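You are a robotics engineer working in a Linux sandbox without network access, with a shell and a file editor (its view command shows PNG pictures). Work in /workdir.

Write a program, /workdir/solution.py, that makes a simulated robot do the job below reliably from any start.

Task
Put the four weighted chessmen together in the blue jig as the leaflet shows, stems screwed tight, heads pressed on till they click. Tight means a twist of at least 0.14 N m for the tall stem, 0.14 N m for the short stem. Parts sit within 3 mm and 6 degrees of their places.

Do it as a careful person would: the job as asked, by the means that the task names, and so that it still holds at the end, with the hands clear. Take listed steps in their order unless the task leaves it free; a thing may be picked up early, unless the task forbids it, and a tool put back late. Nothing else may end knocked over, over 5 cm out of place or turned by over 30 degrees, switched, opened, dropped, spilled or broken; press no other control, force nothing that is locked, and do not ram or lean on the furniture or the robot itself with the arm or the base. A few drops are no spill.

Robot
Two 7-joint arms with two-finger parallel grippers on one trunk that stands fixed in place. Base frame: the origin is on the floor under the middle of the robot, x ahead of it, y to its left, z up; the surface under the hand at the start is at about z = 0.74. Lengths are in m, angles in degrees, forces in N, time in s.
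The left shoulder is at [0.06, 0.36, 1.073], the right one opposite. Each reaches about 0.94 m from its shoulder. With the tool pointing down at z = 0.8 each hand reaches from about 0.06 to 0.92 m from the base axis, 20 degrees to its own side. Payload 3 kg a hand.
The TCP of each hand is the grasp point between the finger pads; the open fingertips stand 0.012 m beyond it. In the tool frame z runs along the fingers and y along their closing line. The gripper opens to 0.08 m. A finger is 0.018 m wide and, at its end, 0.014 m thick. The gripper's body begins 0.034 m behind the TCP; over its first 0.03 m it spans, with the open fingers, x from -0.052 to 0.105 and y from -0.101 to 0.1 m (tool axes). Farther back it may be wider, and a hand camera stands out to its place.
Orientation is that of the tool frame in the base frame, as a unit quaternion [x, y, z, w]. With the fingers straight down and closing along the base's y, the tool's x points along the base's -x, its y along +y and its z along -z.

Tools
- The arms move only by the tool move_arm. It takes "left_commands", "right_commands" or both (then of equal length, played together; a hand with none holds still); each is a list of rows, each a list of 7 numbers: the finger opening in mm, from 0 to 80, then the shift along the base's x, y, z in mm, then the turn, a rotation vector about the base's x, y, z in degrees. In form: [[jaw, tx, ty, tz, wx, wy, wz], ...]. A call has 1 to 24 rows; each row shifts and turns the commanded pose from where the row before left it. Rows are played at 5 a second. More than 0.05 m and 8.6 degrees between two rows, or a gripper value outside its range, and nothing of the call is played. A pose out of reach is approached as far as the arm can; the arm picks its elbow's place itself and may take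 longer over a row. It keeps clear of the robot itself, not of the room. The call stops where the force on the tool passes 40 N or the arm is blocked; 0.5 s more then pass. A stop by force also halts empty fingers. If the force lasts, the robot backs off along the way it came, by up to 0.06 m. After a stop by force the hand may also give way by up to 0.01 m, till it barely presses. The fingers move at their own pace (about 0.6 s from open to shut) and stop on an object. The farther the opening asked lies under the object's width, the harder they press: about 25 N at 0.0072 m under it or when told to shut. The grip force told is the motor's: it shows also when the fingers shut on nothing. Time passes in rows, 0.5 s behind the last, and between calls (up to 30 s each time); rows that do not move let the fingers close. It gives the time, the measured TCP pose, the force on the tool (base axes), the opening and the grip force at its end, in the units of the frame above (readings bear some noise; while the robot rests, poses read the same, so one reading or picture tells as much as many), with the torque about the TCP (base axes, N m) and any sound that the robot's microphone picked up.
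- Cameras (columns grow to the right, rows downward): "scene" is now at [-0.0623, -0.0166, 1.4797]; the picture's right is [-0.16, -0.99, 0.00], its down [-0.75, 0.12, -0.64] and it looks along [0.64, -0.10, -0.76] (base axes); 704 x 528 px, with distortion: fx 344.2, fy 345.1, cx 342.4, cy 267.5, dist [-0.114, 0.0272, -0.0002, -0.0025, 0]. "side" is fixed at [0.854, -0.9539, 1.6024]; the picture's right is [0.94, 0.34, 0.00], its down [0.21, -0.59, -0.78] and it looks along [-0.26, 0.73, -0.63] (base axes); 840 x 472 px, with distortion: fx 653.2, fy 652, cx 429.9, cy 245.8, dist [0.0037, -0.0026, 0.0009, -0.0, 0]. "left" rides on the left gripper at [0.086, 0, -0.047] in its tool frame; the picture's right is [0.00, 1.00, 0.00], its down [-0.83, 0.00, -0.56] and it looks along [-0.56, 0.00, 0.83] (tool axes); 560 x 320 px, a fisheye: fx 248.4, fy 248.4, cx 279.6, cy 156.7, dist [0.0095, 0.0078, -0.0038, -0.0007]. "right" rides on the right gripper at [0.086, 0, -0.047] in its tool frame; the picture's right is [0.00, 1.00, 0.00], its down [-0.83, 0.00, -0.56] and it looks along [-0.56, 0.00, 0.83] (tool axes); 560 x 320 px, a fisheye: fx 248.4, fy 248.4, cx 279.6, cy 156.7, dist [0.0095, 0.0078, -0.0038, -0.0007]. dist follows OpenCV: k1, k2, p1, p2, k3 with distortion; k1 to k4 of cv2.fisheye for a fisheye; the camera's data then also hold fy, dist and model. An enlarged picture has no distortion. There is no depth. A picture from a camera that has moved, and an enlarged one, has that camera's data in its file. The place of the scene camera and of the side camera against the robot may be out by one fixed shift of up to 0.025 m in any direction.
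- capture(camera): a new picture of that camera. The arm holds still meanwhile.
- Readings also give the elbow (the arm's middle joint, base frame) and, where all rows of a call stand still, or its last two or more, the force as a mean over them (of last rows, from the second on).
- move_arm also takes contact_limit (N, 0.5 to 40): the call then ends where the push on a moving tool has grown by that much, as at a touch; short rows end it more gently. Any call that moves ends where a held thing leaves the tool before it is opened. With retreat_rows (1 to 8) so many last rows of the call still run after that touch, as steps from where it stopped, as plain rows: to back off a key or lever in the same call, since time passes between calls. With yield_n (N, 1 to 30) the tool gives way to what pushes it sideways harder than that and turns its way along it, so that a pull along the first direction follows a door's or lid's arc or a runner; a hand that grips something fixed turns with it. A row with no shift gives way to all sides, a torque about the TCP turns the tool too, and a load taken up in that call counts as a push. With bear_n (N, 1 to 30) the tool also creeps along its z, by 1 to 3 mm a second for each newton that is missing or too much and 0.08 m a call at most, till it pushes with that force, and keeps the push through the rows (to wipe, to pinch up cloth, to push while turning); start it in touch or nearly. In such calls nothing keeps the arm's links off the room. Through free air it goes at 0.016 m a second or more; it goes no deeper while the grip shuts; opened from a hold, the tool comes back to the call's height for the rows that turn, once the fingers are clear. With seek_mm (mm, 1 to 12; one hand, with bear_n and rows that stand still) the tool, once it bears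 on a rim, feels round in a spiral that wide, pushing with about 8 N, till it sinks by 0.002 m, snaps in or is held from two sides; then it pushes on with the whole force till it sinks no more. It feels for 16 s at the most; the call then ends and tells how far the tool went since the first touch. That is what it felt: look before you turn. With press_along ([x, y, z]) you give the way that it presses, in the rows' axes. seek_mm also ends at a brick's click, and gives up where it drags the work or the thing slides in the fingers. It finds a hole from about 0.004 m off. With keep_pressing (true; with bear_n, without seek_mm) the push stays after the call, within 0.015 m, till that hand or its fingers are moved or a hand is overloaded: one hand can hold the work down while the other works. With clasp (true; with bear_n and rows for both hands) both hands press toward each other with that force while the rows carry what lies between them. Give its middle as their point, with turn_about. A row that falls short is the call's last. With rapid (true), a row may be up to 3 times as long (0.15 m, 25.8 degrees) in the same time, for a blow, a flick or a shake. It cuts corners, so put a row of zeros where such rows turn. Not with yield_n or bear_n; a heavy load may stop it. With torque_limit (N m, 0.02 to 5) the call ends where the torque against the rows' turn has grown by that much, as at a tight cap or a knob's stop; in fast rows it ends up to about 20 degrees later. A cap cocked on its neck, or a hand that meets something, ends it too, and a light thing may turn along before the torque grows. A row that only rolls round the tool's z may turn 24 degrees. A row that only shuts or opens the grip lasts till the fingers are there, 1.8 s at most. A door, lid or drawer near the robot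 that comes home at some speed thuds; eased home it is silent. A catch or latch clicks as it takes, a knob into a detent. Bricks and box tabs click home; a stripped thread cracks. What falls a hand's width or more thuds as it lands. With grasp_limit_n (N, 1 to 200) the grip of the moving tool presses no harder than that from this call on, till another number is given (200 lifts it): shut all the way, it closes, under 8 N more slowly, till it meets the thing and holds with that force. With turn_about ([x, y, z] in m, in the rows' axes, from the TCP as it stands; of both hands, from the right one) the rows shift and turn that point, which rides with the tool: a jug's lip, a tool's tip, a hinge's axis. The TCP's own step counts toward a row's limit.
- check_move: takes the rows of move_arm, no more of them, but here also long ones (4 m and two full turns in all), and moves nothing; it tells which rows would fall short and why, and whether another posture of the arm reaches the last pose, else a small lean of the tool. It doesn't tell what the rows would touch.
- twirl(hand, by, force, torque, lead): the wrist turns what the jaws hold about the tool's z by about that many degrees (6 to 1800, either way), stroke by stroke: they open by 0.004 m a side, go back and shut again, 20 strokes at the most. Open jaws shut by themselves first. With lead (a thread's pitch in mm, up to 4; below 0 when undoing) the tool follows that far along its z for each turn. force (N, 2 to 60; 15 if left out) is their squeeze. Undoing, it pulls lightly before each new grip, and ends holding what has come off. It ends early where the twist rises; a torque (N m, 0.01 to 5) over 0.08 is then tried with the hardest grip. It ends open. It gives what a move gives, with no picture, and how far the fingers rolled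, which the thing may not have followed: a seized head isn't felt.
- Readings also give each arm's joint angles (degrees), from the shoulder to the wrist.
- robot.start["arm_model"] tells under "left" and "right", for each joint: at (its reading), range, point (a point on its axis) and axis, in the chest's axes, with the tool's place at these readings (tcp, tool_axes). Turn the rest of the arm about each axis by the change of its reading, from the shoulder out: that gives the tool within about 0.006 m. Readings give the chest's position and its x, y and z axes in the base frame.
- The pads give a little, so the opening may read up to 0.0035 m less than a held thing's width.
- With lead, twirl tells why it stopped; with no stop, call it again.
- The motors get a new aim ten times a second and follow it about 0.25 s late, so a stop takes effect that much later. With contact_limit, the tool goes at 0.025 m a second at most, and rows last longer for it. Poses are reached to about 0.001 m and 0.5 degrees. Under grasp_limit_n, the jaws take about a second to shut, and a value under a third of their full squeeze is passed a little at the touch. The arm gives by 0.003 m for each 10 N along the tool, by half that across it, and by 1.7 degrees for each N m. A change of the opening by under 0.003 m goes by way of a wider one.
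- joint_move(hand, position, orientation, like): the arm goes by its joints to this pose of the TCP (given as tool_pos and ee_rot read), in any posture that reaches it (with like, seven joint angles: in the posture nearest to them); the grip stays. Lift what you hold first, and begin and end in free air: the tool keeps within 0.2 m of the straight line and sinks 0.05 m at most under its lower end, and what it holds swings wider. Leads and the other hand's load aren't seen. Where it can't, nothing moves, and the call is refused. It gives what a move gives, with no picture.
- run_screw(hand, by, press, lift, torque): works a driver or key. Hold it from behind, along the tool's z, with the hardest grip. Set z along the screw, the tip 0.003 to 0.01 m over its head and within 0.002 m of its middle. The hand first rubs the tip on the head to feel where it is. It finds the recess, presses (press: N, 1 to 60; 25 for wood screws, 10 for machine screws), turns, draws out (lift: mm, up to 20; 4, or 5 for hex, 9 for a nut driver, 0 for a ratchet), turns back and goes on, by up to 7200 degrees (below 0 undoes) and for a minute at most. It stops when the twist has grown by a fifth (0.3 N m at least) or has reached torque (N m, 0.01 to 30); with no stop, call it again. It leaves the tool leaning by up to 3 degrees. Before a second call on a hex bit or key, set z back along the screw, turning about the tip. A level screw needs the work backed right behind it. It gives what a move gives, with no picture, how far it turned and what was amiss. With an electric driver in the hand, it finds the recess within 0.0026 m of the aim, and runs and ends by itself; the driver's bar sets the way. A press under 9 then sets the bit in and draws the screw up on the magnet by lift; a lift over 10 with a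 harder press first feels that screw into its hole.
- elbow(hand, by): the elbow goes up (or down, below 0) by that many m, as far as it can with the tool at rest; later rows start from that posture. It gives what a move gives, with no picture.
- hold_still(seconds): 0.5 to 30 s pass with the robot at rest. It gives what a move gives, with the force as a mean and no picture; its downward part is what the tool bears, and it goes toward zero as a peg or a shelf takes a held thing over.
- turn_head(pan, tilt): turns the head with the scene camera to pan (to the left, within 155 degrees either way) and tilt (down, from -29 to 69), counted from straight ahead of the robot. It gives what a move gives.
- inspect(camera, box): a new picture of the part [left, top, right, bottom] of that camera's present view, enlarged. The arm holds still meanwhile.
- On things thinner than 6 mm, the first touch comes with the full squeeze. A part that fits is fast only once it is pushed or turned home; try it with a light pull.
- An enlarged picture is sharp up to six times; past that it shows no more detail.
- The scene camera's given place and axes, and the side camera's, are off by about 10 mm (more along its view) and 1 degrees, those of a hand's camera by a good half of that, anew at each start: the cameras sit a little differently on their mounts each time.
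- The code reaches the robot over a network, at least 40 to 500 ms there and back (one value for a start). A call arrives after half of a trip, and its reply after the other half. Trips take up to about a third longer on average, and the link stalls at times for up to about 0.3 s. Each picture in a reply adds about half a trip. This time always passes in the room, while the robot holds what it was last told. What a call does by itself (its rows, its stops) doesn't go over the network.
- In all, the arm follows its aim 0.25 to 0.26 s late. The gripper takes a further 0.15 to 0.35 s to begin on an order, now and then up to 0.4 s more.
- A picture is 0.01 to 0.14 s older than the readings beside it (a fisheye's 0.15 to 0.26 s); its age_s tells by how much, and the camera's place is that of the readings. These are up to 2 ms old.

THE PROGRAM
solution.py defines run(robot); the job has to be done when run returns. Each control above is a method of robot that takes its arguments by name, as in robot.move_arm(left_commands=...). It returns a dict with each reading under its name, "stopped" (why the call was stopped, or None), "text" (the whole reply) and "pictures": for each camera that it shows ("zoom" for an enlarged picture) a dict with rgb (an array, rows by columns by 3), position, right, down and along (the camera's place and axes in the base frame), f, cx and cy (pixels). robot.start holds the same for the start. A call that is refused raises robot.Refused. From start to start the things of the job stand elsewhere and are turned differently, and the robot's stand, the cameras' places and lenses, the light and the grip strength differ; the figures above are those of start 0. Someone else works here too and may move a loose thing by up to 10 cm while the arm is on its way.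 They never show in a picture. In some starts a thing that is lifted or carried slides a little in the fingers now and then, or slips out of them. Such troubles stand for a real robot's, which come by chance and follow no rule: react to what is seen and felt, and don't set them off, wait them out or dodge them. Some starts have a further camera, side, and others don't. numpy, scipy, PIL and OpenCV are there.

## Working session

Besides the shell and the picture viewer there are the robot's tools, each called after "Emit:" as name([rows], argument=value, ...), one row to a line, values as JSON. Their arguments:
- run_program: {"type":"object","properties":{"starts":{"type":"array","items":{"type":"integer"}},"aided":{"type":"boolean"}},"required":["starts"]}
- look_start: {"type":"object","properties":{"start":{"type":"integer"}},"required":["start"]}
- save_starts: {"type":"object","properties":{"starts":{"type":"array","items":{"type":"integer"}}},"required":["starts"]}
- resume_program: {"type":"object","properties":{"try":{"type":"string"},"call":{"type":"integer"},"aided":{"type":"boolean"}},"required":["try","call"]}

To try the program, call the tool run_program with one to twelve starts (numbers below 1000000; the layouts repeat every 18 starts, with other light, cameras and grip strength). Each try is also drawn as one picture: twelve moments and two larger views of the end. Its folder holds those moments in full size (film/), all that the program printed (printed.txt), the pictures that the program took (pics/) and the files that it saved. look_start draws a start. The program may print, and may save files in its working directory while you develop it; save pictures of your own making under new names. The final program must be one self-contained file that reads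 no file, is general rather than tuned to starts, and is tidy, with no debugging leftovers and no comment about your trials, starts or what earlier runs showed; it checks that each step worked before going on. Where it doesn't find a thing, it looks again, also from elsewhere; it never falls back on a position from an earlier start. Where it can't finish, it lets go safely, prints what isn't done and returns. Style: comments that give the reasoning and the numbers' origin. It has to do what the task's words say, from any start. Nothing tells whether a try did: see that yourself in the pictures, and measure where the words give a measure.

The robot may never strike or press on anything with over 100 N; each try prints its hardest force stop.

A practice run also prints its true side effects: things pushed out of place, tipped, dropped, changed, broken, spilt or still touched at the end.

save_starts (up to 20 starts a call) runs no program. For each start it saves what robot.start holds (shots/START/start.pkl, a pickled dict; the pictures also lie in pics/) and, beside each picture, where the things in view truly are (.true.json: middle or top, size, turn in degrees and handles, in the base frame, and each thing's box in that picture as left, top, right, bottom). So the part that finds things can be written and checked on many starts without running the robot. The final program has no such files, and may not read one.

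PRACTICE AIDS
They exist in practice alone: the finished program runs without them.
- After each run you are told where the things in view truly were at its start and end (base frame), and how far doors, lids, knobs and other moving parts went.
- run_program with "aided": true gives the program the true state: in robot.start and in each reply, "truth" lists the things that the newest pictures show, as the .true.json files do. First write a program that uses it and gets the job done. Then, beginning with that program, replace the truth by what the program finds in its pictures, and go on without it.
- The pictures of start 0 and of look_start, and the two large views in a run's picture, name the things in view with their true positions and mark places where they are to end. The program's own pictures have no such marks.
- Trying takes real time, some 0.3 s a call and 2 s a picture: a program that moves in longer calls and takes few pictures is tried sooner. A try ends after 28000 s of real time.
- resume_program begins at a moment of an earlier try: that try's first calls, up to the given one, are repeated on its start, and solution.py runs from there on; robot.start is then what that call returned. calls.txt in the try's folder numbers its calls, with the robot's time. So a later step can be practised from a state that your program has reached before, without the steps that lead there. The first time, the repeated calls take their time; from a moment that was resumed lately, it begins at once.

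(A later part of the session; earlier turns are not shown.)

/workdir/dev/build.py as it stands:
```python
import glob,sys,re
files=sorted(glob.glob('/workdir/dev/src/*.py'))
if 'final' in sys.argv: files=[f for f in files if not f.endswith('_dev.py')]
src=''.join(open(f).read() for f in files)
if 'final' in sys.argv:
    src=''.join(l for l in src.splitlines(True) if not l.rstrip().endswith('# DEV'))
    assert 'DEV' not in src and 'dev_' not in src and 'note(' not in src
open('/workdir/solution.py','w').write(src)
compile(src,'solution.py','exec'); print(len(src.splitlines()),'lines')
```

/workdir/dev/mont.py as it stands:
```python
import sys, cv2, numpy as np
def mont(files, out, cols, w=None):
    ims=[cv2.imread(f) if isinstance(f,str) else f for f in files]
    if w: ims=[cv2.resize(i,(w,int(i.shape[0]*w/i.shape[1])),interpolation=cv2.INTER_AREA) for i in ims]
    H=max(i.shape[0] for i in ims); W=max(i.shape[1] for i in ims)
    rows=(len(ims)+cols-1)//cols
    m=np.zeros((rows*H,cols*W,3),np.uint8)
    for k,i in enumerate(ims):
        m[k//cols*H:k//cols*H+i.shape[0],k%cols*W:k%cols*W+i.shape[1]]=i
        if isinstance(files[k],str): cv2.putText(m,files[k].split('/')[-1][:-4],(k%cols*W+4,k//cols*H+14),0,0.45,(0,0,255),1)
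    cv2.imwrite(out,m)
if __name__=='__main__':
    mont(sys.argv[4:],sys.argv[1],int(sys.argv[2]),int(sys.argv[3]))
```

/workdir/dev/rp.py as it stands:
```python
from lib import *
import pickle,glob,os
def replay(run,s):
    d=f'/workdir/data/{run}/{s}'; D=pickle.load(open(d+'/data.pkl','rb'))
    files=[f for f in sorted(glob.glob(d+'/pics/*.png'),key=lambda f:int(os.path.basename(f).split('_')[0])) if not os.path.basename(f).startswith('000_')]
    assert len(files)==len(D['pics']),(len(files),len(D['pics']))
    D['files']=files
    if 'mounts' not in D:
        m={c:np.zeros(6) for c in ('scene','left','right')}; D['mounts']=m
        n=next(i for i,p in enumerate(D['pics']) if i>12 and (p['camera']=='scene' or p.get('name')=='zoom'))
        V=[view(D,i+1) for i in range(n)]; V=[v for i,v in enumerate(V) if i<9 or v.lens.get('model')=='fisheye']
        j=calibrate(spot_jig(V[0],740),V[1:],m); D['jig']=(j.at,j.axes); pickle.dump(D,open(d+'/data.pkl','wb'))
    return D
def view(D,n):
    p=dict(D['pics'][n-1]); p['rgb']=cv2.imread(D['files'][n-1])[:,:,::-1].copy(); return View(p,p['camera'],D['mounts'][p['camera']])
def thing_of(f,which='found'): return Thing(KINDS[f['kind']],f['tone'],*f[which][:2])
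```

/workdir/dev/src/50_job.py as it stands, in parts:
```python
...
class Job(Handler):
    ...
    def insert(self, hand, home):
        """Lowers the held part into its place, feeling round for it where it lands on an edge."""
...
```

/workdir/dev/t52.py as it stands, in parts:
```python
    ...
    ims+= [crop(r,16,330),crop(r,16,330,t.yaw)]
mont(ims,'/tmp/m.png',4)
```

```bash
cd /workdir && awk '$1>=1378 && $1<=1442' data/033/220/log.txt | cut -c1-170 | awk 'NR<4 || !/ \. / || NR%3==0' | head -40; cd dev && OMP_NUM_THREADS=1 python3 - <<'E'
from rp import *
D=replay('033','220')
mont([D['files'][i-1] for i in (154,155,156,158,161,162)],'/tmp/m.png',3,420)
E
```

```text
1378.2   . r [593.8  15.6 891.4 115.   -0.1] F [-0.5 -0.3 -0.3] Tz -0.03 o 37.6 q [ 26. 103. -68.] 
1379.3   . r [593.6  15.7 891.4 115.   -0.1] F [ 0.2 -0.2 -0.8] Tz -0.02 o 37.6 q [ 26. 103. -68.] 
1379.3 at home white tall stem pic 151 score 0.78 moved [-0.9  0.  -0.1] [0.4 0.2 0. ] true-found [ 1.3 -0.1 -1.3] yaw 27 tilt 0
1379.3 move black rook head [720.4 169.3 740.9] left [720.4 169.3 759.9 299.7   0. ] None tilt 0.06 cost 40.0 to [ 593.3 -213.9  814.9] 0.0
1382.7   . r [ 565.3   -5.3 1000.9  115.     0. ] F [ 0.7 -0.7 -0.5] Tz 0.02 o 37.6 q [ 31. 108. -73.] 
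1391.4   . l [716.2 170.2 834.5 -60.4   0. ] F [-0.3  1.1 -0.8] Tz 0.03 o 40.6 q [ 14.  95. -36.] 
1391.4 locate black rook head pic 154 score 0.72 moved [ 0.6 -0.9 -0. ] [0.  0.  0.7] true-found [-0.1  0.6 -0.9] yaw 1 tilt 0
1394.9   . l [721.9 167.5 803.6 -59.   -0.2] F [-0.1  0.7  0.3] Tz -0.02 o 40.6 q [ 13.  92. -35.] 
1397.4   . l [722.2 168.5 804.6 -59.   -0.2] F [-0.4  0.8 -1. ] Tz 0.05 o 40.6 q [ 13.  92. -35.] 
1399.8   . l [719.9 167.8 804.6 -59.   -0.2] F [-0.5 -0.6 -0.9] Tz 0.02 o 40.6 q [ 13.  93. -35.] 
1403.7   . l [721.7 168.3 760.8 -59.   -0.2] F [ 0.1 -0.5  0. ] Tz -0.01 o 40.6 q [ 12.  90. -34.] 
1405.6 gripped black rook head width 26.0 opening 24.8
1413.8   . l [ 593.7 -214.4  850.1  -90.3   -0.1] F [-0.5  0.3 -0.1] Tz -0.02 o 24.1 q [ 19.  56. -36.] 
1413.8 in hand black rook head pic 156 score 0.17 moved [0. 0. 0.] [0. 0. 0.] true-found [  0.1  11.7 -10.3] yaw -2 tilt 0
1415.6   . l [ 593.8 -213.5  851.   -90.3   -0.1] F [-0.3 -0.4  0.4] Tz -0.02 o 24.1 q [ 19.  56. -36.] 
1417.9   . l [ 592.6 -212.4  850.6  -90.3   -0.1] F [0.5 0.2 0.2] Tz 0.01 o 24.1 q [ 19.  56. -36.] 
1420.2   . l [ 592.6 -213.3  846.6  -90.2   -0.1] F [0.  0.1 0.3] Tz -0.01 o 24.1 q [ 19.  56. -36.] 
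1422.5 touched at 3.6 [0.  0.4]
1439.7 sought to 4.0 [ 0.5 -1.4]
1440.7   . l [ 593.3 -215.3  843.5  -89.1   -0.6] F [-0.4  2.3  6.6] Tz -0.05 o 24.0 q [ 18.  55. -35.] 
1440.7 in hand black rook head pic 158 score 0.17 moved [0. 0. 0.] [0. 0. 0.] true-found [ -0.6  11.5 -10.7] yaw -2 tilt 1
```

View /tmp/m.png

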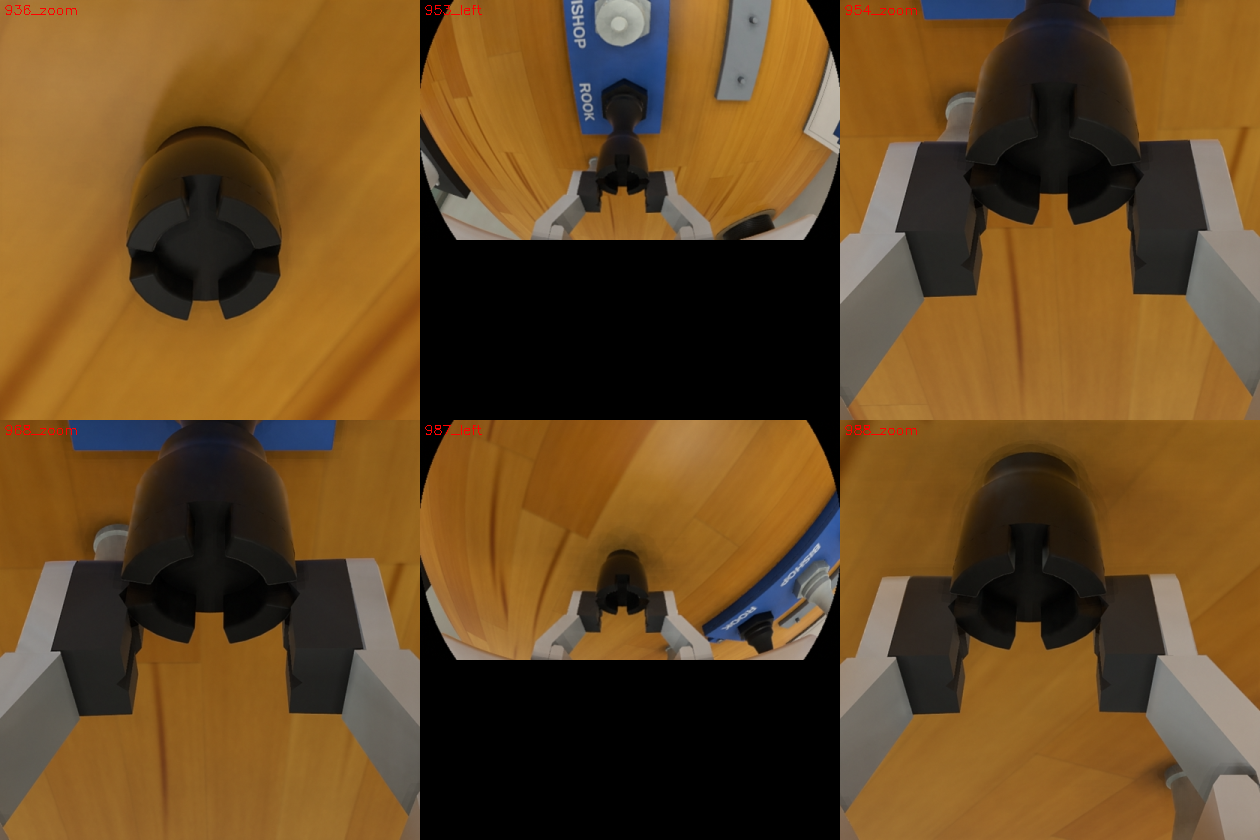

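```bash
cd /workdir && python3 dev/build.py final && awk 'length>120' solution.py | wc -l && grep -c -i -E "DEV|truth|debug|open\(|pickle|imwrite" solution.py; cp solution.py dev/final_034.py; python3 -m pyflakes solution.py 2>&1 | head; grep -n -i -E "#.*(start [0-9]|trial|run [0-9]|earlier run|tried|layout)" solution.py
```

```text
1978 lines
0
0
python3.13: No module named pyflakes
531:    # The head's own place is known to a few tenths, so the marks are also tried shifted by that much.
741:# wrong pose, reaches 0.55, and anything else 0.35. So a fair fit counts only when all poses have been tried.
1314:        # Where the hand found no way to a grip or to the look before it, another lean or the other hand is tried.
```

Emit:
run_program(starts=[2000,2001,2002,2003,2004,2005,2006,2007,2008,2009,2010,2011])

```text
start 2000: the program ran to its end; ended at 1650 s after 1049 calls; force stops 0; side effects: none; picture: runs/034_start2000/film.png
truly, at the start (base frame, m): large foot middle [0.577, 0.146, 0.757], turned -83.0 degrees; large steel weight middle [0.723, 0.243, 0.745], turned 125.0 degrees; large foot middle [0.517, -0.017, 0.757], turned 131.0 degrees; large steel weight middle [0.835, 0.044, 0.745], turned -73.0 degrees; small foot middle [0.581, 0.247, 0.757], turned -32.0 degrees; small steel weight middle [0.649, 0.162, 0.745], turned 143.0 degrees; small foot middle [0.796, 0.142, 0.757], turned 169.0 degrees; small steel weight middle [0.83, -0.254, 0.745], turned -72.0 degrees; tall stem middle [0.63, -0.38, 0.78], turned 35.0 degrees; king head middle [0.812, -0.048, 0.763], turned 179.0 degrees; tall stem middle [0.793, -0.385, 0.78], turned 68.0 degrees; queen head middle [0.718, -0.246, 0.756], turned -69.0 degrees; short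 stem middle [0.507, -0.122, 0.77], turned 12.0 degrees; bishop head middle [0.522, -0.179, 0.756], turned -65.0 degrees; short stem middle [0.494, -0.234, 0.77], turned 175.0 degrees; rook head middle [0.661, 0.114, 0.754], turned 113.0 degrees
truly, at the end (base frame, m): large foot middle [0.644, 0.014, 0.765], turned -91.0 degrees; large steel weight middle [0.644, 0.015, 0.767], turned 124.0 degrees; large foot middle [0.644, -0.062, 0.765], turned 152.0 degrees; large steel weight middle [0.644, -0.061, 0.767], turned -71.0 degrees; small foot middle [0.644, -0.138, 0.765], turned -32.0 degrees; small steel weight middle [0.644, -0.138, 0.767], turned 139.0 degrees; small foot middle [0.644, -0.214, 0.765], turned 149.0 degrees; small steel weight middle [0.644, -0.214, 0.767], turned -73.0 degrees; tall stem middle [0.644, 0.014, 0.802], turned -20.0 degrees; king head middle [0.644, 0.014, 0.857], turned 91.0 degrees; tall stem middle [0.644, -0.062, 0.802], turned 16.0 degrees; queen head middle [0.644, -0.062, 0.85], turned -91.0 degrees; short stem middle [0.644, -0.138, 0.792], turned -42.0 degrees; bishop head middle [0.644, -0.138, 0.83], turned -90.0 degrees; short stem middle [0.644, -0.214, 0.792], turned 121.0 degrees; rook head middle [0.644, -0.214, 0.828], turned 90.0 degrees
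Trying again: the white small foot is not where it was seen.
All four chessmen stand finished in the jig. The stems took a twist of (N m): rook 0.25, bishop 0.25, queen 0.29, king 0.27.

start 2001: the program ran to its end; ended at 1477 s after 977 calls; force stops 0; side effects: none; picture: runs/034_start2001/film.png
truly, at the start (base frame, m): large foot middle [0.696, 0.3, 0.757], turned 48.0 degrees; large steel weight middle [0.388, 0.085, 0.745], turned -126.0 degrees; large foot middle [0.531, 0.269, 0.757], turned 22.0 degrees; large steel weight middle [0.843, 0.155, 0.745], turned 126.0 degrees; small foot middle [0.731, 0.209, 0.757], turned -56.0 degrees; small steel weight middle [0.848, 0.36, 0.745], turned 10.0 degrees; small foot middle [0.452, 0.073, 0.757], turned 74.0 degrees; small steel weight middle [0.509, 0.18, 0.745], turned -83.0 degrees; tall stem middle [0.424, -0.392, 0.78], turned -146.0 degrees; king head middle [0.611, -0.262, 0.763], turned -86.0 degrees; tall stem middle [0.455, -0.027, 0.78], turned 92.0 degrees; queen head middle [0.625, 0.147, 0.756], turned -61.0 degrees; short stem middle [0.443, -0.107, 0.77], turned -44.0 degrees; bishop head middle [0.513, 0.064, 0.756], turned -32.0 degrees; short stem middle [0.601, -0.321, 0.77], turned -77.0 degrees; rook head middle [0.649, -0.085, 0.754], turned -16.0 degrees
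truly, at the end (base frame, m): large foot middle [0.594, 0.064, 0.765], turned 29.0 degrees; large steel weight middle [0.594, -0.012, 0.767], turned -128.0 degrees; large foot middle [0.594, -0.012, 0.765], turned 29.0 degrees; large steel weight middle [0.594, 0.064, 0.767], turned 121.0 degrees; small foot middle [0.594, -0.088, 0.765], turned -32.0 degrees; small steel weight middle [0.594, -0.088, 0.767], turned -37.0 degrees; small foot middle [0.594, -0.164, 0.765], turned 90.0 degrees; small steel weight middle [0.594, -0.164, 0.767], turned -84.0 degrees; tall stem middle [0.594, 0.064, 0.802], turned 159.0 degrees; king head middle [0.594, 0.064, 0.857], turned -91.0 degrees; tall stem middle [0.594, -0.012, 0.802], turned 37.0 degrees; queen head middle [0.594, -0.012, 0.85], turned -46.0 degrees; short stem middle [0.594, -0.088, 0.792], turned -99.0 degrees; bishop head middle [0.594, -0.088, 0.83], turned -88.0 degrees; short stem middle [0.594, -0.164, 0.792], turned -131.0 degrees; rook head middle [0.594, -0.164, 0.828], turned 0.0 degrees
Trying again: the white large foot is not where it was seen.
All four chessmen stand finished in the jig. The stems took a twist of (N m): rook 0.24, bishop 0.25, queen 0.23, king 0.23.

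start 2002: the program ran to its end; ended at 1918 s after 1119 calls; force stops 0; side effects: none; picture: runs/034_start2002/film.png
truly, at the start (base frame, m): large foot middle [0.839, 0.216, 0.757], turned 165.0 degrees; large steel weight middle [0.5, -0.002, 0.745], turned 37.0 degrees; large foot middle [0.616, 0.198, 0.757], turned 39.0 degrees; large steel weight middle [0.514, 0.283, 0.745], turned 33.0 degrees; small foot middle [0.536, 0.119, 0.757], turned -99.0 degrees; small steel weight middle [0.453, 0.224, 0.745], turned -135.0 degrees; small foot middle [0.473, -0.136, 0.757], turned -39.0 degrees; small steel weight middle [0.754, 0.244, 0.745], turned -75.0 degrees; tall stem middle [0.474, -0.253, 0.78], turned 173.0 degrees; king head middle [0.556, -0.308, 0.763], turned 157.0 degrees; tall stem middle [0.838, -0.353, 0.78], turned -96.0 degrees; queen head middle [0.794, 0.043, 0.756], turned -65.0 degrees; short stem middle [0.417, -0.201, 0.77], turned 101.0 degrees; bishop head middle [0.44, -0.071, 0.756], turned 167.0 degrees; short stem middle [0.615, -0.421, 0.77], turned 21.0 degrees; rook head middle [0.721, 0.169, 0.754], turned 121.0 degrees
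truly, at the end (base frame, m): large foot middle [0.594, 0.014, 0.765], turned 148.0 degrees; large steel weight middle [0.594, -0.062, 0.767], turned 36.0 degrees; large foot middle [0.594, -0.062, 0.765], turned 29.0 degrees; large steel weight middle [0.595, 0.014, 0.767], turned 31.0 degrees; small foot middle [0.594, -0.138, 0.765], turned -88.0 degrees; small steel weight middle [0.594, -0.214, 0.767], turned -135.0 degrees; small foot middle [0.594, -0.214, 0.765], turned -90.0 degrees; small steel weight middle [0.594, -0.138, 0.767], turned -73.0 degrees; tall stem middle [0.594, 0.014, 0.802], turned 116.0 degrees; king head middle [0.594, 0.014, 0.857], turned 88.0 degrees; tall stem middle [0.594, -0.062, 0.802], turned -151.0 degrees; queen head middle [0.594, -0.062, 0.85], turned -45.0 degrees; short stem middle [0.594, -0.138, 0.792], turned 50.0 degrees; bishop head middle [0.594, -0.138, 0.83], turned -91.0 degrees; short stem middle [0.594, -0.214, 0.792], turned -33.0 degrees; rook head middle [0.594, -0.214, 0.828], turned 90.0 degrees
Trying again: the white small foot is not where it was seen.
All four chessmen stand finished in the jig. The stems took a twist of (N m): rook 0.23, bishop 0.24, queen 0.24, king 0.25.

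start 2003: the program ran to its end; ended at 1463 s after 998 calls; force stops 1, the hardest at 40 N; side effects: none; picture: runs/034_start2003/film.png
truly, at the start (base frame, m): large foot middle [0.752, 0.318, 0.757], turned 5.0 degrees; large steel weight middle [0.765, -0.112, 0.745], turned -110.0 degrees; large foot middle [0.498, 0.177, 0.757], turned -171.0 degrees; large steel weight middle [0.448, 0.102, 0.745], turned -9.0 degrees; small foot middle [0.683, 0.246, 0.757], turned 169.0 degrees; small steel weight middle [0.687, 0.315, 0.745], turned 14.0 degrees; small foot middle [0.684, 0.062, 0.757], turned 172.0 degrees; small steel weight middle [0.733, 0.142, 0.745], turned -120.0 degrees; tall stem middle [0.536, -0.332, 0.78], turned -14.0 degrees; king head middle [0.453, -0.181, 0.763], turned 83.0 degrees; tall stem middle [0.7, -0.311, 0.78], turned -114.0 degrees; queen head middle [0.427, -0.081, 0.756], turned -70.0 degrees; short stem middle [0.448, 0.001, 0.77], turned 106.0 degrees; bishop head middle [0.569, -0.387, 0.756], turned 177.0 degrees; short stem middle [0.718, -0.385, 0.77], turned -62.0 degrees; rook head middle [0.508, 0.021, 0.754], turned 137.0 degrees
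truly, at the end (base frame, m): large foot middle [0.594, 0.015, 0.765], turned -31.0 degrees; large steel weight middle [0.594, -0.061, 0.767], turned -111.0 degrees; large foot middle [0.594, -0.062, 0.765], turned -151.0 degrees; large steel weight middle [0.594, 0.015, 0.767], turned -10.0 degrees; small foot middle [0.594, -0.138, 0.765], turned 152.0 degrees; small steel weight middle [0.594, -0.137, 0.767], turned 17.0 degrees; small foot middle [0.594, -0.214, 0.765], turned 150.0 degrees; small steel weight middle [0.595, -0.213, 0.767], turned -120.0 degrees; tall stem middle [0.594, 0.015, 0.802], turned -69.0 degrees; king head middle [0.594, 0.014, 0.857], turned 90.0 degrees; tall stem middle [0.594, -0.062, 0.802], turned -169.0 degrees; queen head middle [0.594, -0.062, 0.85], turned -90.0 degrees; short stem middle [0.594, -0.138, 0.792], turned 55.0 degrees; bishop head middle [0.594, -0.138, 0.83], turned -91.0 degrees; short stem middle [0.594, -0.214, 0.792], turned -116.0 degrees; rook head middle [0.594, -0.214, 0.828], turned 179.0 degrees
All four chessmen stand finished in the jig. The stems took a twist of (N m): rook 0.22, bishop 0.26, queen 0.27, king 0.24.

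start 2004: the program ran to its end; ended at 2098 s after 1313 calls; force stops 1, the hardest at 40 N; side effects: none; picture: runs/034_start2004/film.png
truly, at the start (base frame, m): large foot middle [0.482, 0.405, 0.757], turned 141.0 degrees; large steel weight middle [0.738, 0.201, 0.745], turned -113.0 degrees; large foot middle [0.598, 0.323, 0.757], turned -133.0 degrees; large steel weight middle [0.468, 0.202, 0.745], turned 154.0 degrees; small foot middle [0.692, 0.379, 0.757], turned -111.0 degrees; small steel weight middle [0.765, 0.455, 0.745], turned -51.0 degrees; small foot middle [0.832, 0.456, 0.757], turned 10.0 degrees; small steel weight middle [0.522, 0.153, 0.745], turned -57.0 degrees; tall stem middle [0.496, 0.006, 0.78], turned -2.0 degrees; king head middle [0.5, -0.227, 0.763], turned -138.0 degrees; tall stem middle [0.712, -0.205, 0.78], turned 177.0 degrees; queen head middle [0.581, 0.172, 0.756], turned 162.0 degrees; short stem middle [0.507, -0.283, 0.77], turned -87.0 degrees; bishop head middle [0.707, 0.103, 0.756], turned -89.0 degrees; short stem middle [0.708, -0.104, 0.77], turned 167.0 degrees; rook head middle [0.56, -0.148, 0.754], turned 82.0 degrees
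truly, at the end (base frame, m): large foot middle [0.644, 0.164, 0.765], turned 148.0 degrees; large steel weight middle [0.644, 0.088, 0.767], turned -115.0 degrees; large foot middle [0.644, 0.088, 0.765], turned -151.0 degrees; large steel weight middle [0.644, 0.164, 0.767], turned 151.0 degrees; small foot middle [0.644, 0.012, 0.765], turned -90.0 degrees; small steel weight middle [0.645, 0.012, 0.767], turned -57.0 degrees; small foot middle [0.644, -0.064, 0.765], turned 29.0 degrees; small steel weight middle [0.644, -0.064, 0.767], turned -63.0 degrees; tall stem middle [0.644, 0.164, 0.802], turned -57.0 degrees; king head middle [0.644, 0.164, 0.857], turned 90.0 degrees; tall stem middle [0.644, 0.088, 0.802], turned 122.0 degrees; queen head middle [0.644, 0.088, 0.85], turned -179.0 degrees; short stem middle [0.644, 0.012, 0.792], turned -142.0 degrees; bishop head middle [0.644, 0.012, 0.83], turned -87.0 degrees; short stem middle [0.644, -0.064, 0.792], turned 112.0 degrees; rook head middle [0.644, -0.064, 0.828], turned 90.0 degrees
Trying again: the black large foot has slipped out of the fingers.
Trying again: the left hand was stopped: stopped in row 3 (left hand): the held thing left the tool; the commanded pose is now the measured one.
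Trying again: the left hand was stopped: stopped in row 15 (left hand): the held thing left the tool; the commanded pose is now the measured one.
All four chessmen stand finished in the jig. The stems took a twist of (N m): rook 0.32, bishop 0.24, queen 0.28, king 0.28.

start 2005: the program ran to its end; ended at 1892 s after 1088 calls; force stops 0; side effects: none; picture: runs/034_start2005/film.png
truly, at the start (base frame, m): large foot middle [0.568, 0.464, 0.757], turned 47.0 degrees; large steel weight middle [0.527, 0.31, 0.745], turned 143.0 degrees; large foot middle [0.693, 0.21, 0.757], turned 44.0 degrees; large steel weight middle [0.583, 0.289, 0.745], turned -58.0 degrees; small foot middle [0.432, 0.026, 0.757], turned -171.0 degrees; small steel weight middle [0.662, 0.384, 0.745], turned -68.0 degrees; small foot middle [0.752, 0.323, 0.757], turned 158.0 degrees; small steel weight middle [0.459, 0.242, 0.745], turned -10.0 degrees; tall stem middle [0.635, -0.35, 0.78], turned 27.0 degrees; king head middle [0.756, -0.157, 0.763], turned 110.0 degrees; tall stem middle [0.465, -0.226, 0.78], turned -102.0 degrees; queen head middle [0.715, 0.14, 0.756], turned 81.0 degrees; short stem middle [0.479, -0.095, 0.77], turned -26.0 degrees; bishop head middle [0.529, 0.051, 0.756], turned -33.0 degrees; short stem middle [0.832, -0.288, 0.77], turned 128.0 degrees; rook head middle [0.786, 0.142, 0.754], turned 44.0 degrees
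truly, at the end (base frame, m): large foot middle [0.594, 0.114, 0.765], turned 32.0 degrees; large steel weight middle [0.594, 0.115, 0.767], turned 145.0 degrees; large foot middle [0.594, 0.038, 0.765], turned 29.0 degrees; large steel weight middle [0.594, 0.039, 0.767], turned -60.0 degrees; small foot middle [0.594, -0.038, 0.765], turned -152.0 degrees; small steel weight middle [0.594, -0.038, 0.767], turned -70.0 degrees; small foot middle [0.594, -0.114, 0.765], turned 150.0 degrees; small steel weight middle [0.595, -0.114, 0.767], turned -9.0 degrees; tall stem middle [0.594, 0.114, 0.802], turned -24.0 degrees; king head middle [0.594, 0.114, 0.857], turned 88.0 degrees; tall stem middle [0.594, 0.038, 0.802], turned -157.0 degrees; queen head middle [0.594, 0.038, 0.85], turned 90.0 degrees; short stem middle [0.594, -0.038, 0.792], turned -81.0 degrees; bishop head middle [0.594, -0.038, 0.83], turned -91.0 degrees; short stem middle [0.594, -0.114, 0.792], turned 75.0 degrees; rook head middle [0.594, -0.114, 0.828], turned 0.0 degrees
Trying again: the fingers did not find the black short stem.
All four chessmen stand finished in the jig. The stems took a twist of (N m): rook 0.25, bishop 0.24, queen 0.25, king 0.30.

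start 2006: the program ran to its end; ended at 1806 s after 1046 calls; force stops 0; side effects: none; picture: runs/034_start2006/film.png
truly, at the start (base frame, m): large foot middle [0.692, 0.09, 0.757], turned -35.0 degrees; large steel weight middle [0.614, 0.209, 0.745], turned 172.0 degrees; large foot middle [0.473, -0.092, 0.757], turned -157.0 degrees; large steel weight middle [0.603, -0.338, 0.745], turned -160.0 degrees; small foot middle [0.775, 0.127, 0.757], turned 128.0 degrees; small steel weight middle [0.435, 0.116, 0.745], turned -156.0 degrees; small foot middle [0.484, -0.013, 0.757], turned -91.0 degrees; small steel weight middle [0.495, 0.243, 0.745], turned -153.0 degrees; tall stem middle [0.721, -0.395, 0.78], turned -22.0 degrees; king head middle [0.749, -0.221, 0.763], turned -5.0 degrees; tall stem middle [0.414, -0.386, 0.78], turned 100.0 degrees; queen head middle [0.814, -0.077, 0.756], turned -44.0 degrees; short stem middle [0.533, -0.519, 0.77], turned 180.0 degrees; bishop head middle [0.725, -0.111, 0.764], turned -75.0 degrees; short stem middle [0.789, -0.277, 0.77], turned -158.0 degrees; rook head middle [0.509, -0.157, 0.754], turned -107.0 degrees
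truly, at the end (base frame, m): large foot middle [0.594, 0.014, 0.765], turned -31.0 degrees; large foot middle [0.594, -0.062, 0.765], turned -152.0 degrees; large steel weight middle [0.594, 0.014, 0.767], turned -162.0 degrees; small foot middle [0.594, -0.138, 0.765], turned 88.0 degrees; small steel weight middle [0.595, -0.213, 0.767], turned -153.0 degrees; small foot middle [0.594, -0.213, 0.765], turned -90.0 degrees; small steel weight middle [0.594, -0.138, 0.767], turned -156.0 degrees; tall stem middle [0.594, 0.014, 0.802], turned -77.0 degrees; king head middle [0.594, 0.014, 0.857], turned -90.0 degrees; tall stem middle [0.594, -0.062, 0.802], turned 59.0 degrees; queen head middle [0.594, -0.062, 0.85], turned -47.0 degrees; short stem middle [0.594, -0.138, 0.792], turned 125.0 degrees; bishop head middle [0.594, -0.138, 0.83], turned -90.0 degrees; short stem middle [0.594, -0.213, 0.792], turned 133.0 degrees; rook head middle [0.594, -0.213, 0.828], turned -91.0 degrees
All four chessmen stand finished in the jig. The stems took a twist of (N m): rook 0.21, bishop 0.26, queen 0.29, king 0.31.

start 2007: the program ran to its end; ended at 1534 s after 913 calls; force stops 0; side effects: none; picture: runs/034_start2007/film.png
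truly, at the start (base frame, m): large foot middle [0.811, 0.27, 0.757], turned 135.0 degrees; large steel weight middle [0.583, 0.223, 0.745], turned 142.0 degrees; large foot middle [0.401, 0.008, 0.757], turned 41.0 degrees; large steel weight middle [0.578, 0.165, 0.745], turned 160.0 degrees; small foot middle [0.67, 0.39, 0.757], turned 106.0 degrees; small steel weight middle [0.388, 0.198, 0.745], turned 21.0 degrees; small foot middle [0.462, 0.26, 0.757], turned 19.0 degrees; small steel weight middle [0.693, 0.171, 0.745], turned -169.0 degrees; tall stem middle [0.692, -0.228, 0.78], turned 86.0 degrees; king head middle [0.748, 0.149, 0.763], turned -48.0 degrees; tall stem middle [0.643, -0.289, 0.78], turned 64.0 degrees; queen head middle [0.431, -0.18, 0.756], turned 78.0 degrees; short stem middle [0.765, -0.122, 0.77], turned 71.0 degrees; bishop head middle [0.515, -0.072, 0.756], turned -6.0 degrees; short stem middle [0.658, -0.349, 0.77], turned -170.0 degrees; rook head middle [0.66, 0.001, 0.754], turned 175.0 degrees
truly, at the end (base frame, m): large foot middle [0.594, 0.064, 0.765], turned 149.0 degrees; large steel weight middle [0.594, 0.064, 0.767], turned 140.0 degrees; large foot middle [0.594, -0.012, 0.765], turned 29.0 degrees; large steel weight middle [0.594, -0.012, 0.767], turned 159.0 degrees; small foot middle [0.594, -0.088, 0.765], turned 88.0 degrees; small steel weight middle [0.594, -0.088, 0.767], turned 19.0 degrees; small foot middle [0.594, -0.164, 0.765], turned 29.0 degrees; small steel weight middle [0.595, -0.164, 0.767], turned -169.0 degrees; tall stem middle [0.594, 0.064, 0.802], turned 31.0 degrees; king head middle [0.594, 0.064, 0.857], turned -90.0 degrees; tall stem middle [0.594, -0.012, 0.802],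 turned 9.0 degrees; queen head middle [0.594, -0.012, 0.85], turned 90.0 degrees; short stem middle [0.594, -0.088, 0.792], turned 105.0 degrees; bishop head middle [0.594, -0.088, 0.83], turned -91.0 degrees; short stem middle [0.594, -0.164, 0.792], turned 135.0 degrees; rook head middle [0.594, -0.164, 0.828], turned -180.0 degrees
All four chessmen stand finished in the jig. The stems took a twist of (N m): rook 0.34, bishop 0.22, queen 0.21, king 0.28.

start 2008: the program ran to its end; ended at 1752 s after 1049 calls; force stops 0; side effects: none; picture: runs/034_start2008/film.png
truly, at the start (base frame, m): large foot middle [0.674, 0.4, 0.757], turned -173.0 degrees; large steel weight middle [0.346, 0.343, 0.745], turned 153.0 degrees; large foot middle [0.76, 0.523, 0.757], turned -153.0 degrees; large steel weight middle [0.786, 0.065, 0.745], turned 16.0 degrees; small foot middle [0.464, 0.155, 0.757], turned -41.0 degrees; small steel weight middle [0.562, 0.372, 0.745], turned -124.0 degrees; small foot middle [0.803, 0.339, 0.757], turned 110.0 degrees; small steel weight middle [0.672, 0.202, 0.745], turned -22.0 degrees; tall stem middle [0.686, -0.168, 0.78], turned 121.0 degrees; king head middle [0.601, -0.056, 0.771], turned 8.0 degrees; tall stem middle [0.454, -0.243, 0.78], turned 55.0 degrees; queen head middle [0.691, 0.258, 0.756], turned -92.0 degrees; short stem middle [0.756, -0.264, 0.77], turned 164.0 degrees; bishop head middle [0.736, 0.303, 0.756], turned -109.0 degrees; short stem middle [0.522, -0.144, 0.77], turned -110.0 degrees; rook head middle [0.706, 0.215, 0.754], turned -69.0 degrees
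truly, at the end (base frame, m): large foot middle [0.594, 0.164, 0.765], turned -152.0 degrees; large steel weight middle [0.594, 0.163, 0.767], turned 151.0 degrees; large foot middle [0.594, 0.088, 0.765], turned 149.0 degrees; large steel weight middle [0.594, 0.088, 0.767], turned -1.0 degrees; small foot middle [0.594, 0.012, 0.765], turned -28.0 degrees; small steel weight middle [0.594, 0.012, 0.767], turned -121.0 degrees; small foot middle [0.594, -0.064, 0.765], turned 90.0 degrees; small steel weight middle [0.594, -0.065, 0.767], turned -19.0 degrees; tall stem middle [0.594, 0.164, 0.802], turned 65.0 degrees; king head middle [0.594, 0.164, 0.857], turned 90.0 degrees; tall stem middle [0.594, 0.088, 0.802], turned 0.0 degrees; queen head middle [0.594, 0.088, 0.85], turned -89.0 degrees; short stem middle [0.594, 0.012, 0.792], turned 128.0 degrees; bishop head middle [0.594, 0.012, 0.83], turned -88.0 degrees; short stem middle [0.594, -0.064, 0.792], turned -164.0 degrees; rook head middle [0.594, -0.064, 0.828], turned -89.0 degrees
All four chessmen stand finished in the jig. The stems took a twist of (N m): rook 0.24, bishop 0.21, queen 0.26, king 0.22.

start 2009: the program ran to its end; ended at 1472 s after 1008 calls; force stops 0; side effects: none; picture: runs/034_start2009/film.png
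truly, at the start (base frame, m): large foot middle [0.8, 0.486, 0.757], turned 5.0 degrees; large steel weight middle [0.698, 0.267, 0.745], turned -180.0 degrees; large foot middle [0.682, 0.395, 0.757], turned -82.0 degrees; large steel weight middle [0.571, 0.342, 0.745], turned 149.0 degrees; small foot middle [0.5, 0.368, 0.757], turned 41.0 degrees; small steel weight middle [0.743, 0.333, 0.745], turned -136.0 degrees; small foot middle [0.495, 0.081, 0.757], turned -77.0 degrees; small steel weight middle [0.682, 0.206, 0.745], turned 160.0 degrees; tall stem middle [0.783, -0.286, 0.78], turned -68.0 degrees; king head middle [0.762, 0.148, 0.763], turned -75.0 degrees; tall stem middle [0.64, -0.376, 0.78], turned 114.0 degrees; queen head middle [0.489, -0.256, 0.756], turned -167.0 degrees; short stem middle [0.5, 0.013, 0.77], turned 15.0 degrees; bishop head middle [0.494, -0.157, 0.756], turned 104.0 degrees; short stem middle [0.636, -0.163, 0.77], turned -169.0 degrees; rook head middle [0.472, 0.169, 0.754], turned 97.0 degrees
truly, at the end (base frame, m): large foot middle [0.594, 0.164, 0.765], turned 29.0 degrees; large steel weight middle [0.595, 0.088, 0.767], turned -180.0 degrees; large foot middle [0.594, 0.088, 0.765], turned -91.0 degrees; large steel weight middle [0.594, 0.164, 0.767], turned 149.0 degrees; small foot middle [0.594, 0.012, 0.765], turned 32.0 degrees; small steel weight middle [0.594, 0.012, 0.767], turned -130.0 degrees; small foot middle [0.594, -0.064, 0.765], turned -90.0 degrees; small steel weight middle [0.594, -0.064, 0.767], turned 159.0 degrees; tall stem middle [0.594, 0.164, 0.802], turned -130.0 degrees; king head middle [0.594, 0.164, 0.857], turned -89.0 degrees; tall stem middle [0.594, 0.088, 0.802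], turned 60.0 degrees; queen head middle [0.594, 0.088, 0.85], turned -180.0 degrees; short stem middle [0.594, 0.012, 0.792], turned -37.0 degrees; bishop head middle [0.594, 0.012, 0.83], turned -89.0 degrees; short stem middle [0.594, -0.064, 0.792], turned 136.0 degrees; rook head middle [0.594, -0.064, 0.828], turned 90.0 degrees
Trying again: the fingers did not find the white large foot.
All four chessmen stand finished in the jig. The stems took a twist of (N m): rook 0.26, bishop 0.23, queen 0.23, king 0.30.

start 2010: the program ran to its end; ended at 1822 s after 1144 calls; force stops 0; side effects: none; picture: runs/034_start2010/film.png
truly, at the start (base frame, m): large foot middle [0.758, 0.441, 0.757], turned -47.0 degrees; large steel weight middle [0.674, 0.415, 0.745], turned 63.0 degrees; large foot middle [0.671, 0.289, 0.757], turned 87.0 degrees; large steel weight middle [0.58, 0.15, 0.745], turned 72.0 degrees; small foot middle [0.557, 0.284, 0.757], turned 119.0 degrees; small steel weight middle [0.735, 0.351, 0.745], turned -98.0 degrees; small foot middle [0.792, 0.289, 0.757], turned 110.0 degrees; small steel weight middle [0.868, 0.289, 0.745], turned -79.0 degrees; tall stem middle [0.586, -0.185, 0.78], turned -55.0 degrees; king head middle [0.767, -0.041, 0.763], turned -31.0 degrees; tall stem middle [0.928, -0.229, 0.78], turned 94.0 degrees; queen head middle [0.766, -0.207, 0.756], turned -139.0 degrees; short stem middle [0.782, -0.126, 0.77], turned -129.0 degrees; bishop head middle [0.531, 0.204, 0.756], turned 14.0 degrees; short stem middle [0.798, -0.423, 0.77], turned 89.0 degrees; rook head middle [0.859, 0.107, 0.762], turned 126.0 degrees
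truly, at the end (base frame, m): large foot middle [0.694, 0.164, 0.765], turned -30.0 degrees; large steel weight middle [0.695, 0.165, 0.767], turned 62.0 degrees; large foot middle [0.694, 0.088, 0.765], turned 90.0 degrees; large steel weight middle [0.694, 0.088, 0.767], turned 71.0 degrees; small foot middle [0.694, 0.012, 0.765], turned 90.0 degrees; small steel weight middle [0.695, 0.012, 0.767], turned -98.0 degrees; small foot middle [0.694, -0.064, 0.765], turned 90.0 degrees; small steel weight middle [0.694, -0.064, 0.767], turned -77.0 degrees; tall stem middle [0.694, 0.164, 0.802], turned -108.0 degrees; king head middle [0.694, 0.164, 0.857], turned -92.0 degrees; tall stem middle [0.694, 0.088, 0.802], turned 40.0 degrees; queen head middle [0.694, 0.088, 0.85], turned -135.0 degrees; short stem middle [0.694, 0.012, 0.792], turned 177.0 degrees; bishop head middle [0.694, 0.012, 0.83], turned -89.0 degrees; short stem middle [0.694, -0.064, 0.792], turned 65.0 degrees; rook head middle [0.694, -0.064, 0.828], turned 91.0 degrees
All four chessmen stand finished in the jig. The stems took a twist of (N m): rook 0.21, bishop 0.23, queen 0.24, king 0.22.

start 2011: the program ran to its end; ended at 1763 s after 1182 calls; force stops 0; side effects: none; picture: runs/034_start2011/film.png
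truly, at the start (base frame, m): large foot middle [0.509, 0.327, 0.757], turned 83.0 degrees; large steel weight middle [0.696, 0.126, 0.745], turned 154.0 degrees; large foot middle [0.737, 0.384, 0.757], turned -121.0 degrees; large steel weight middle [0.412, 0.265, 0.745], turned 153.0 degrees; small foot middle [0.761, 0.19, 0.757], turned -171.0 degrees; small steel weight middle [0.467, 0.164, 0.745], turned 128.0 degrees; small foot middle [0.623, 0.208, 0.757], turned 69.0 degrees; small steel weight middle [0.693, 0.305, 0.745], turned -137.0 degrees; tall stem middle [0.472, -0.144, 0.78], turned 177.0 degrees; king head middle [0.505, -0.005, 0.763], turned -175.0 degrees; tall stem middle [0.444, -0.286, 0.78], turned -2.0 degrees; queen head middle [0.477, -0.065, 0.756], turned -56.0 degrees; short stem middle [0.728, -0.276, 0.77], turned -167.0 degrees; bishop head middle [0.401, 0.154, 0.756], turned -163.0 degrees; short stem middle [0.566, -0.321, 0.77], turned 3.0 degrees; rook head middle [0.518, -0.209, 0.754], turned -167.0 degrees
truly, at the end (base frame, m): large foot middle [0.594, 0.064, 0.765], turned 90.0 degrees; large steel weight middle [0.594, -0.012, 0.767], turned 151.0 degrees; large foot middle [0.594, -0.012, 0.765], turned -152.0 degrees; large steel weight middle [0.594, 0.064, 0.767], turned 153.0 degrees; small foot middle [0.594, -0.088, 0.765], turned -148.0 degrees; small steel weight middle [0.594, -0.163, 0.767], turned 125.0 degrees; small foot middle [0.594, -0.164, 0.765], turned 29.0 degrees; small steel weight middle [0.594, -0.088, 0.767], turned -134.0 degrees; tall stem middle [0.594, 0.064, 0.802], turned 123.0 degrees; king head middle [0.594, 0.064, 0.857], turned -90.0 degrees; tall stem middle [0.594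, -0.012, 0.802], turned -58.0 degrees; queen head middle [0.594, -0.012, 0.85], turned -46.0 degrees; short stem middle [0.594, -0.088, 0.792], turned 142.0 degrees; bishop head middle [0.594, -0.088, 0.83], turned -89.0 degrees; short stem middle [0.594, -0.164, 0.792], turned -52.0 degrees; rook head middle [0.594, -0.164, 0.828], turned 180.0 degrees
Trying again: the fingers did not find the white small foot.
Trying again: the left hand was stopped: stopped in row 14 (left hand): the held thing left the tool; the commanded pose is now the measured one.
All four chessmen stand finished in the jig. The stems took a twist of (N m): rook 0.22, bishop 0.27, queen 0.25, king 0.25.
```

```bash
cd /workdir && cmp solution.py dev/final_034.py && echo same; ls runs/034_start2006 | head; head -3 runs/034_start2006/calls.txt | cut -c1-200; ls runs/034_start2006/pics/*.png | wc -l; grep -n -i twirl runs/034_start2006/calls.txt | head -5 | cut -c1-160; ls runs/034_start2006/film
```

```text
same
calls.txt
film
film.png
pics
printed.txt
solution.py
1 0.9 s move_arm
2 1.9 s move_arm
3 4.4 s joint_move
195
480:480 762.1 s twirl
486:486 799.3 s twirl
554:554 945.1 s twirl
564:564 986.4 s twirl
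671:671 1183.1 s twirl
00_0s.png
01_48s.png
02_121s.png
03_212s.png
04_369s.png
05_559s.png
06_762s.png
07_945s.png
08_1254s.png
09_1444s.png
10_1746s.png
11_1806s.png
```

View /workdir/runs/034_start2006/film.png

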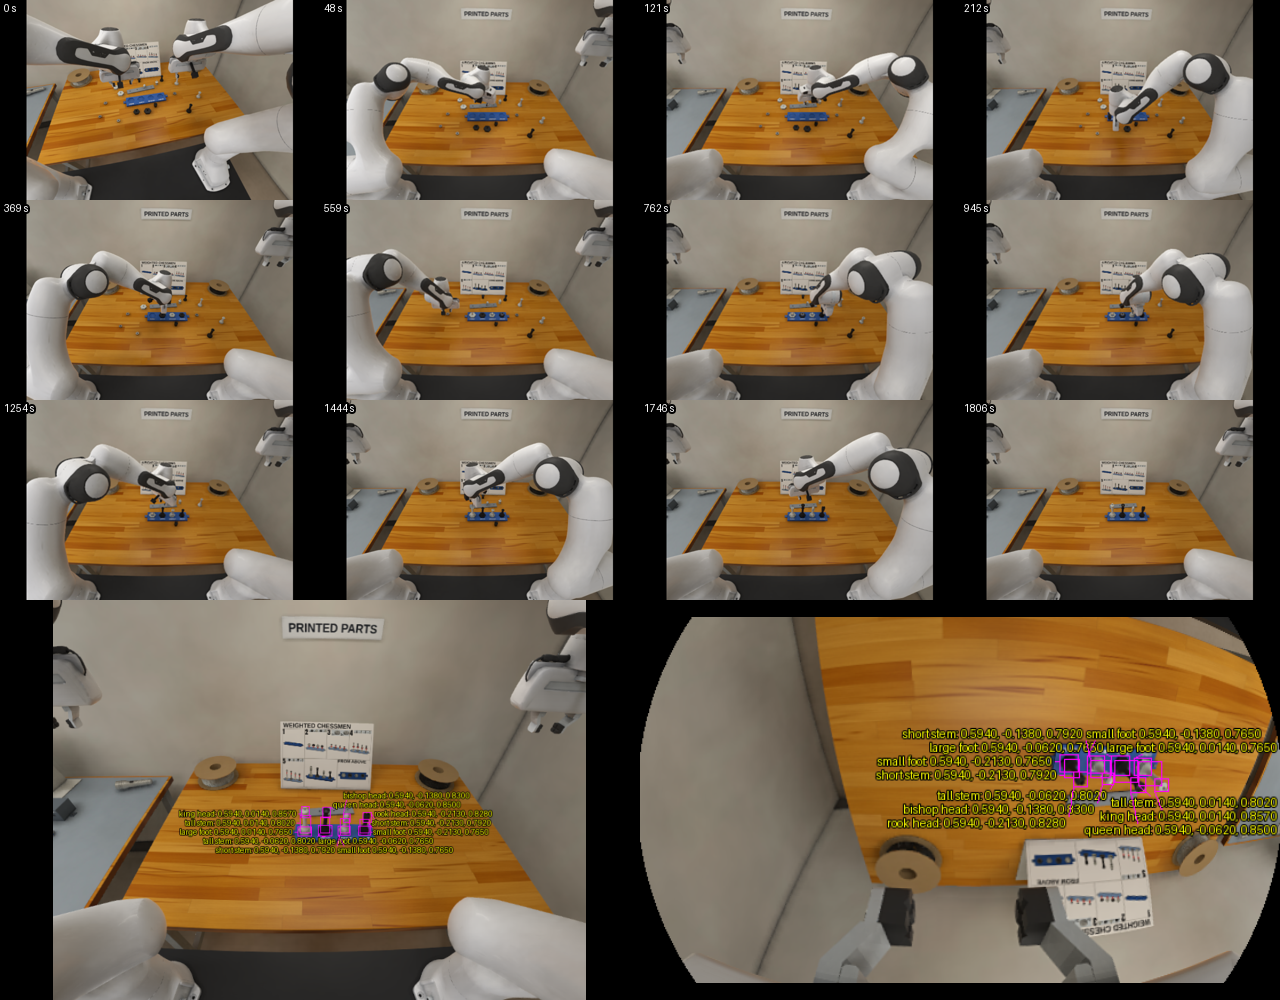

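View /workdir/runs/034_start2004/film.png

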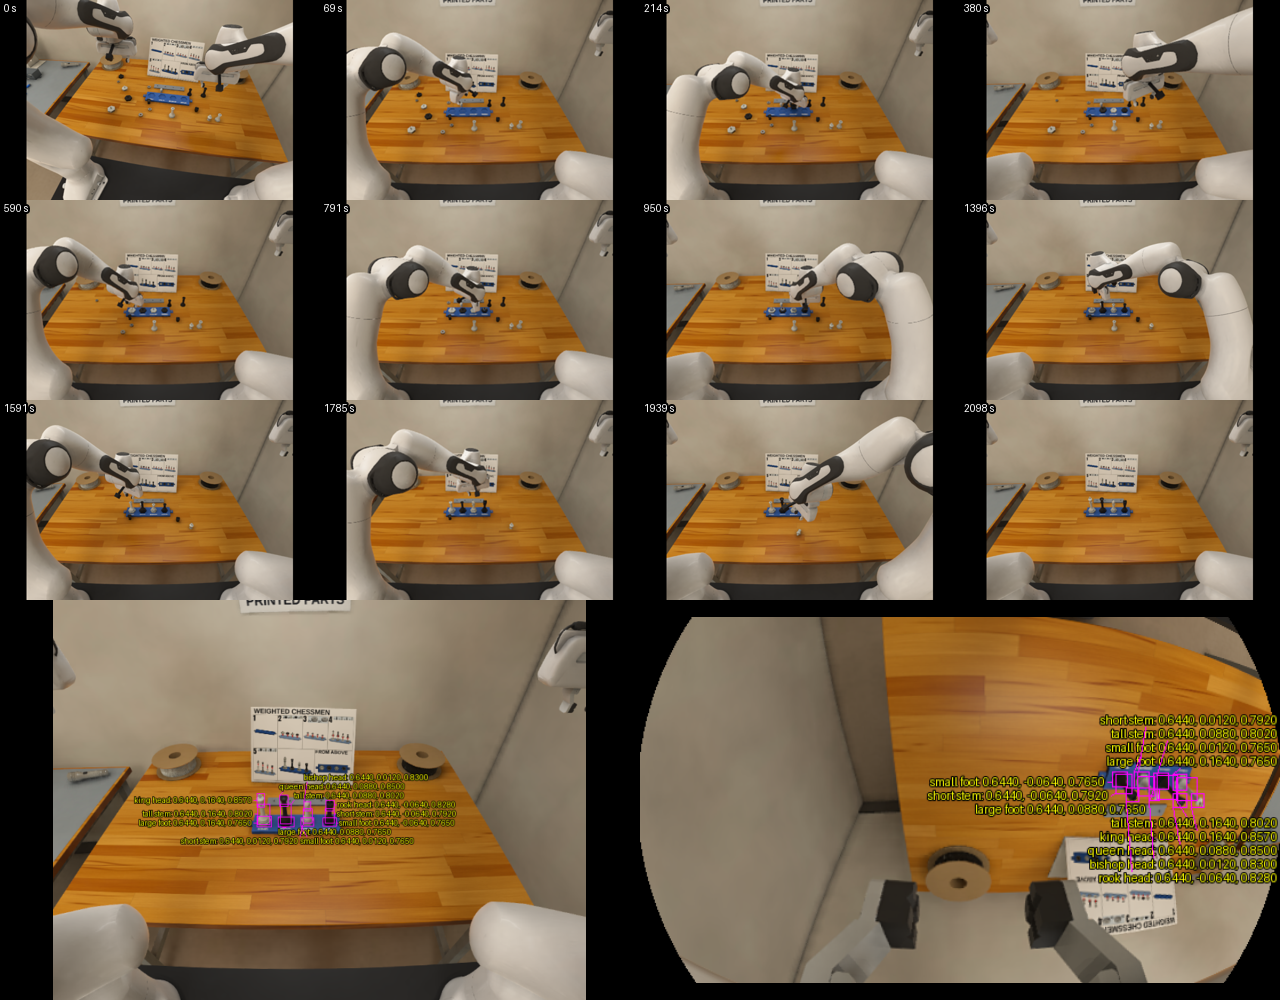

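```bash
cd /workdir && python3 - <<'E'
import glob,os,sys
sys.path.insert(0,'dev')
from mont import mont
F=sorted(glob.glob('runs/034_start2006/pics/*.png'),key=lambda f:int(os.path.basename(f).split('_')[0]))
F=[f for f in F if 570<int(os.path.basename(f).split('_')[0])<672 and not f.endswith('zoom.png')]
print([os.path.basename(f) for f in F])
mont(F[-6:],'/tmp/m.png',2,640)
E
```

```text
['638_right.png', '640_scene.png', '643_right.png', '663_right.png']
```

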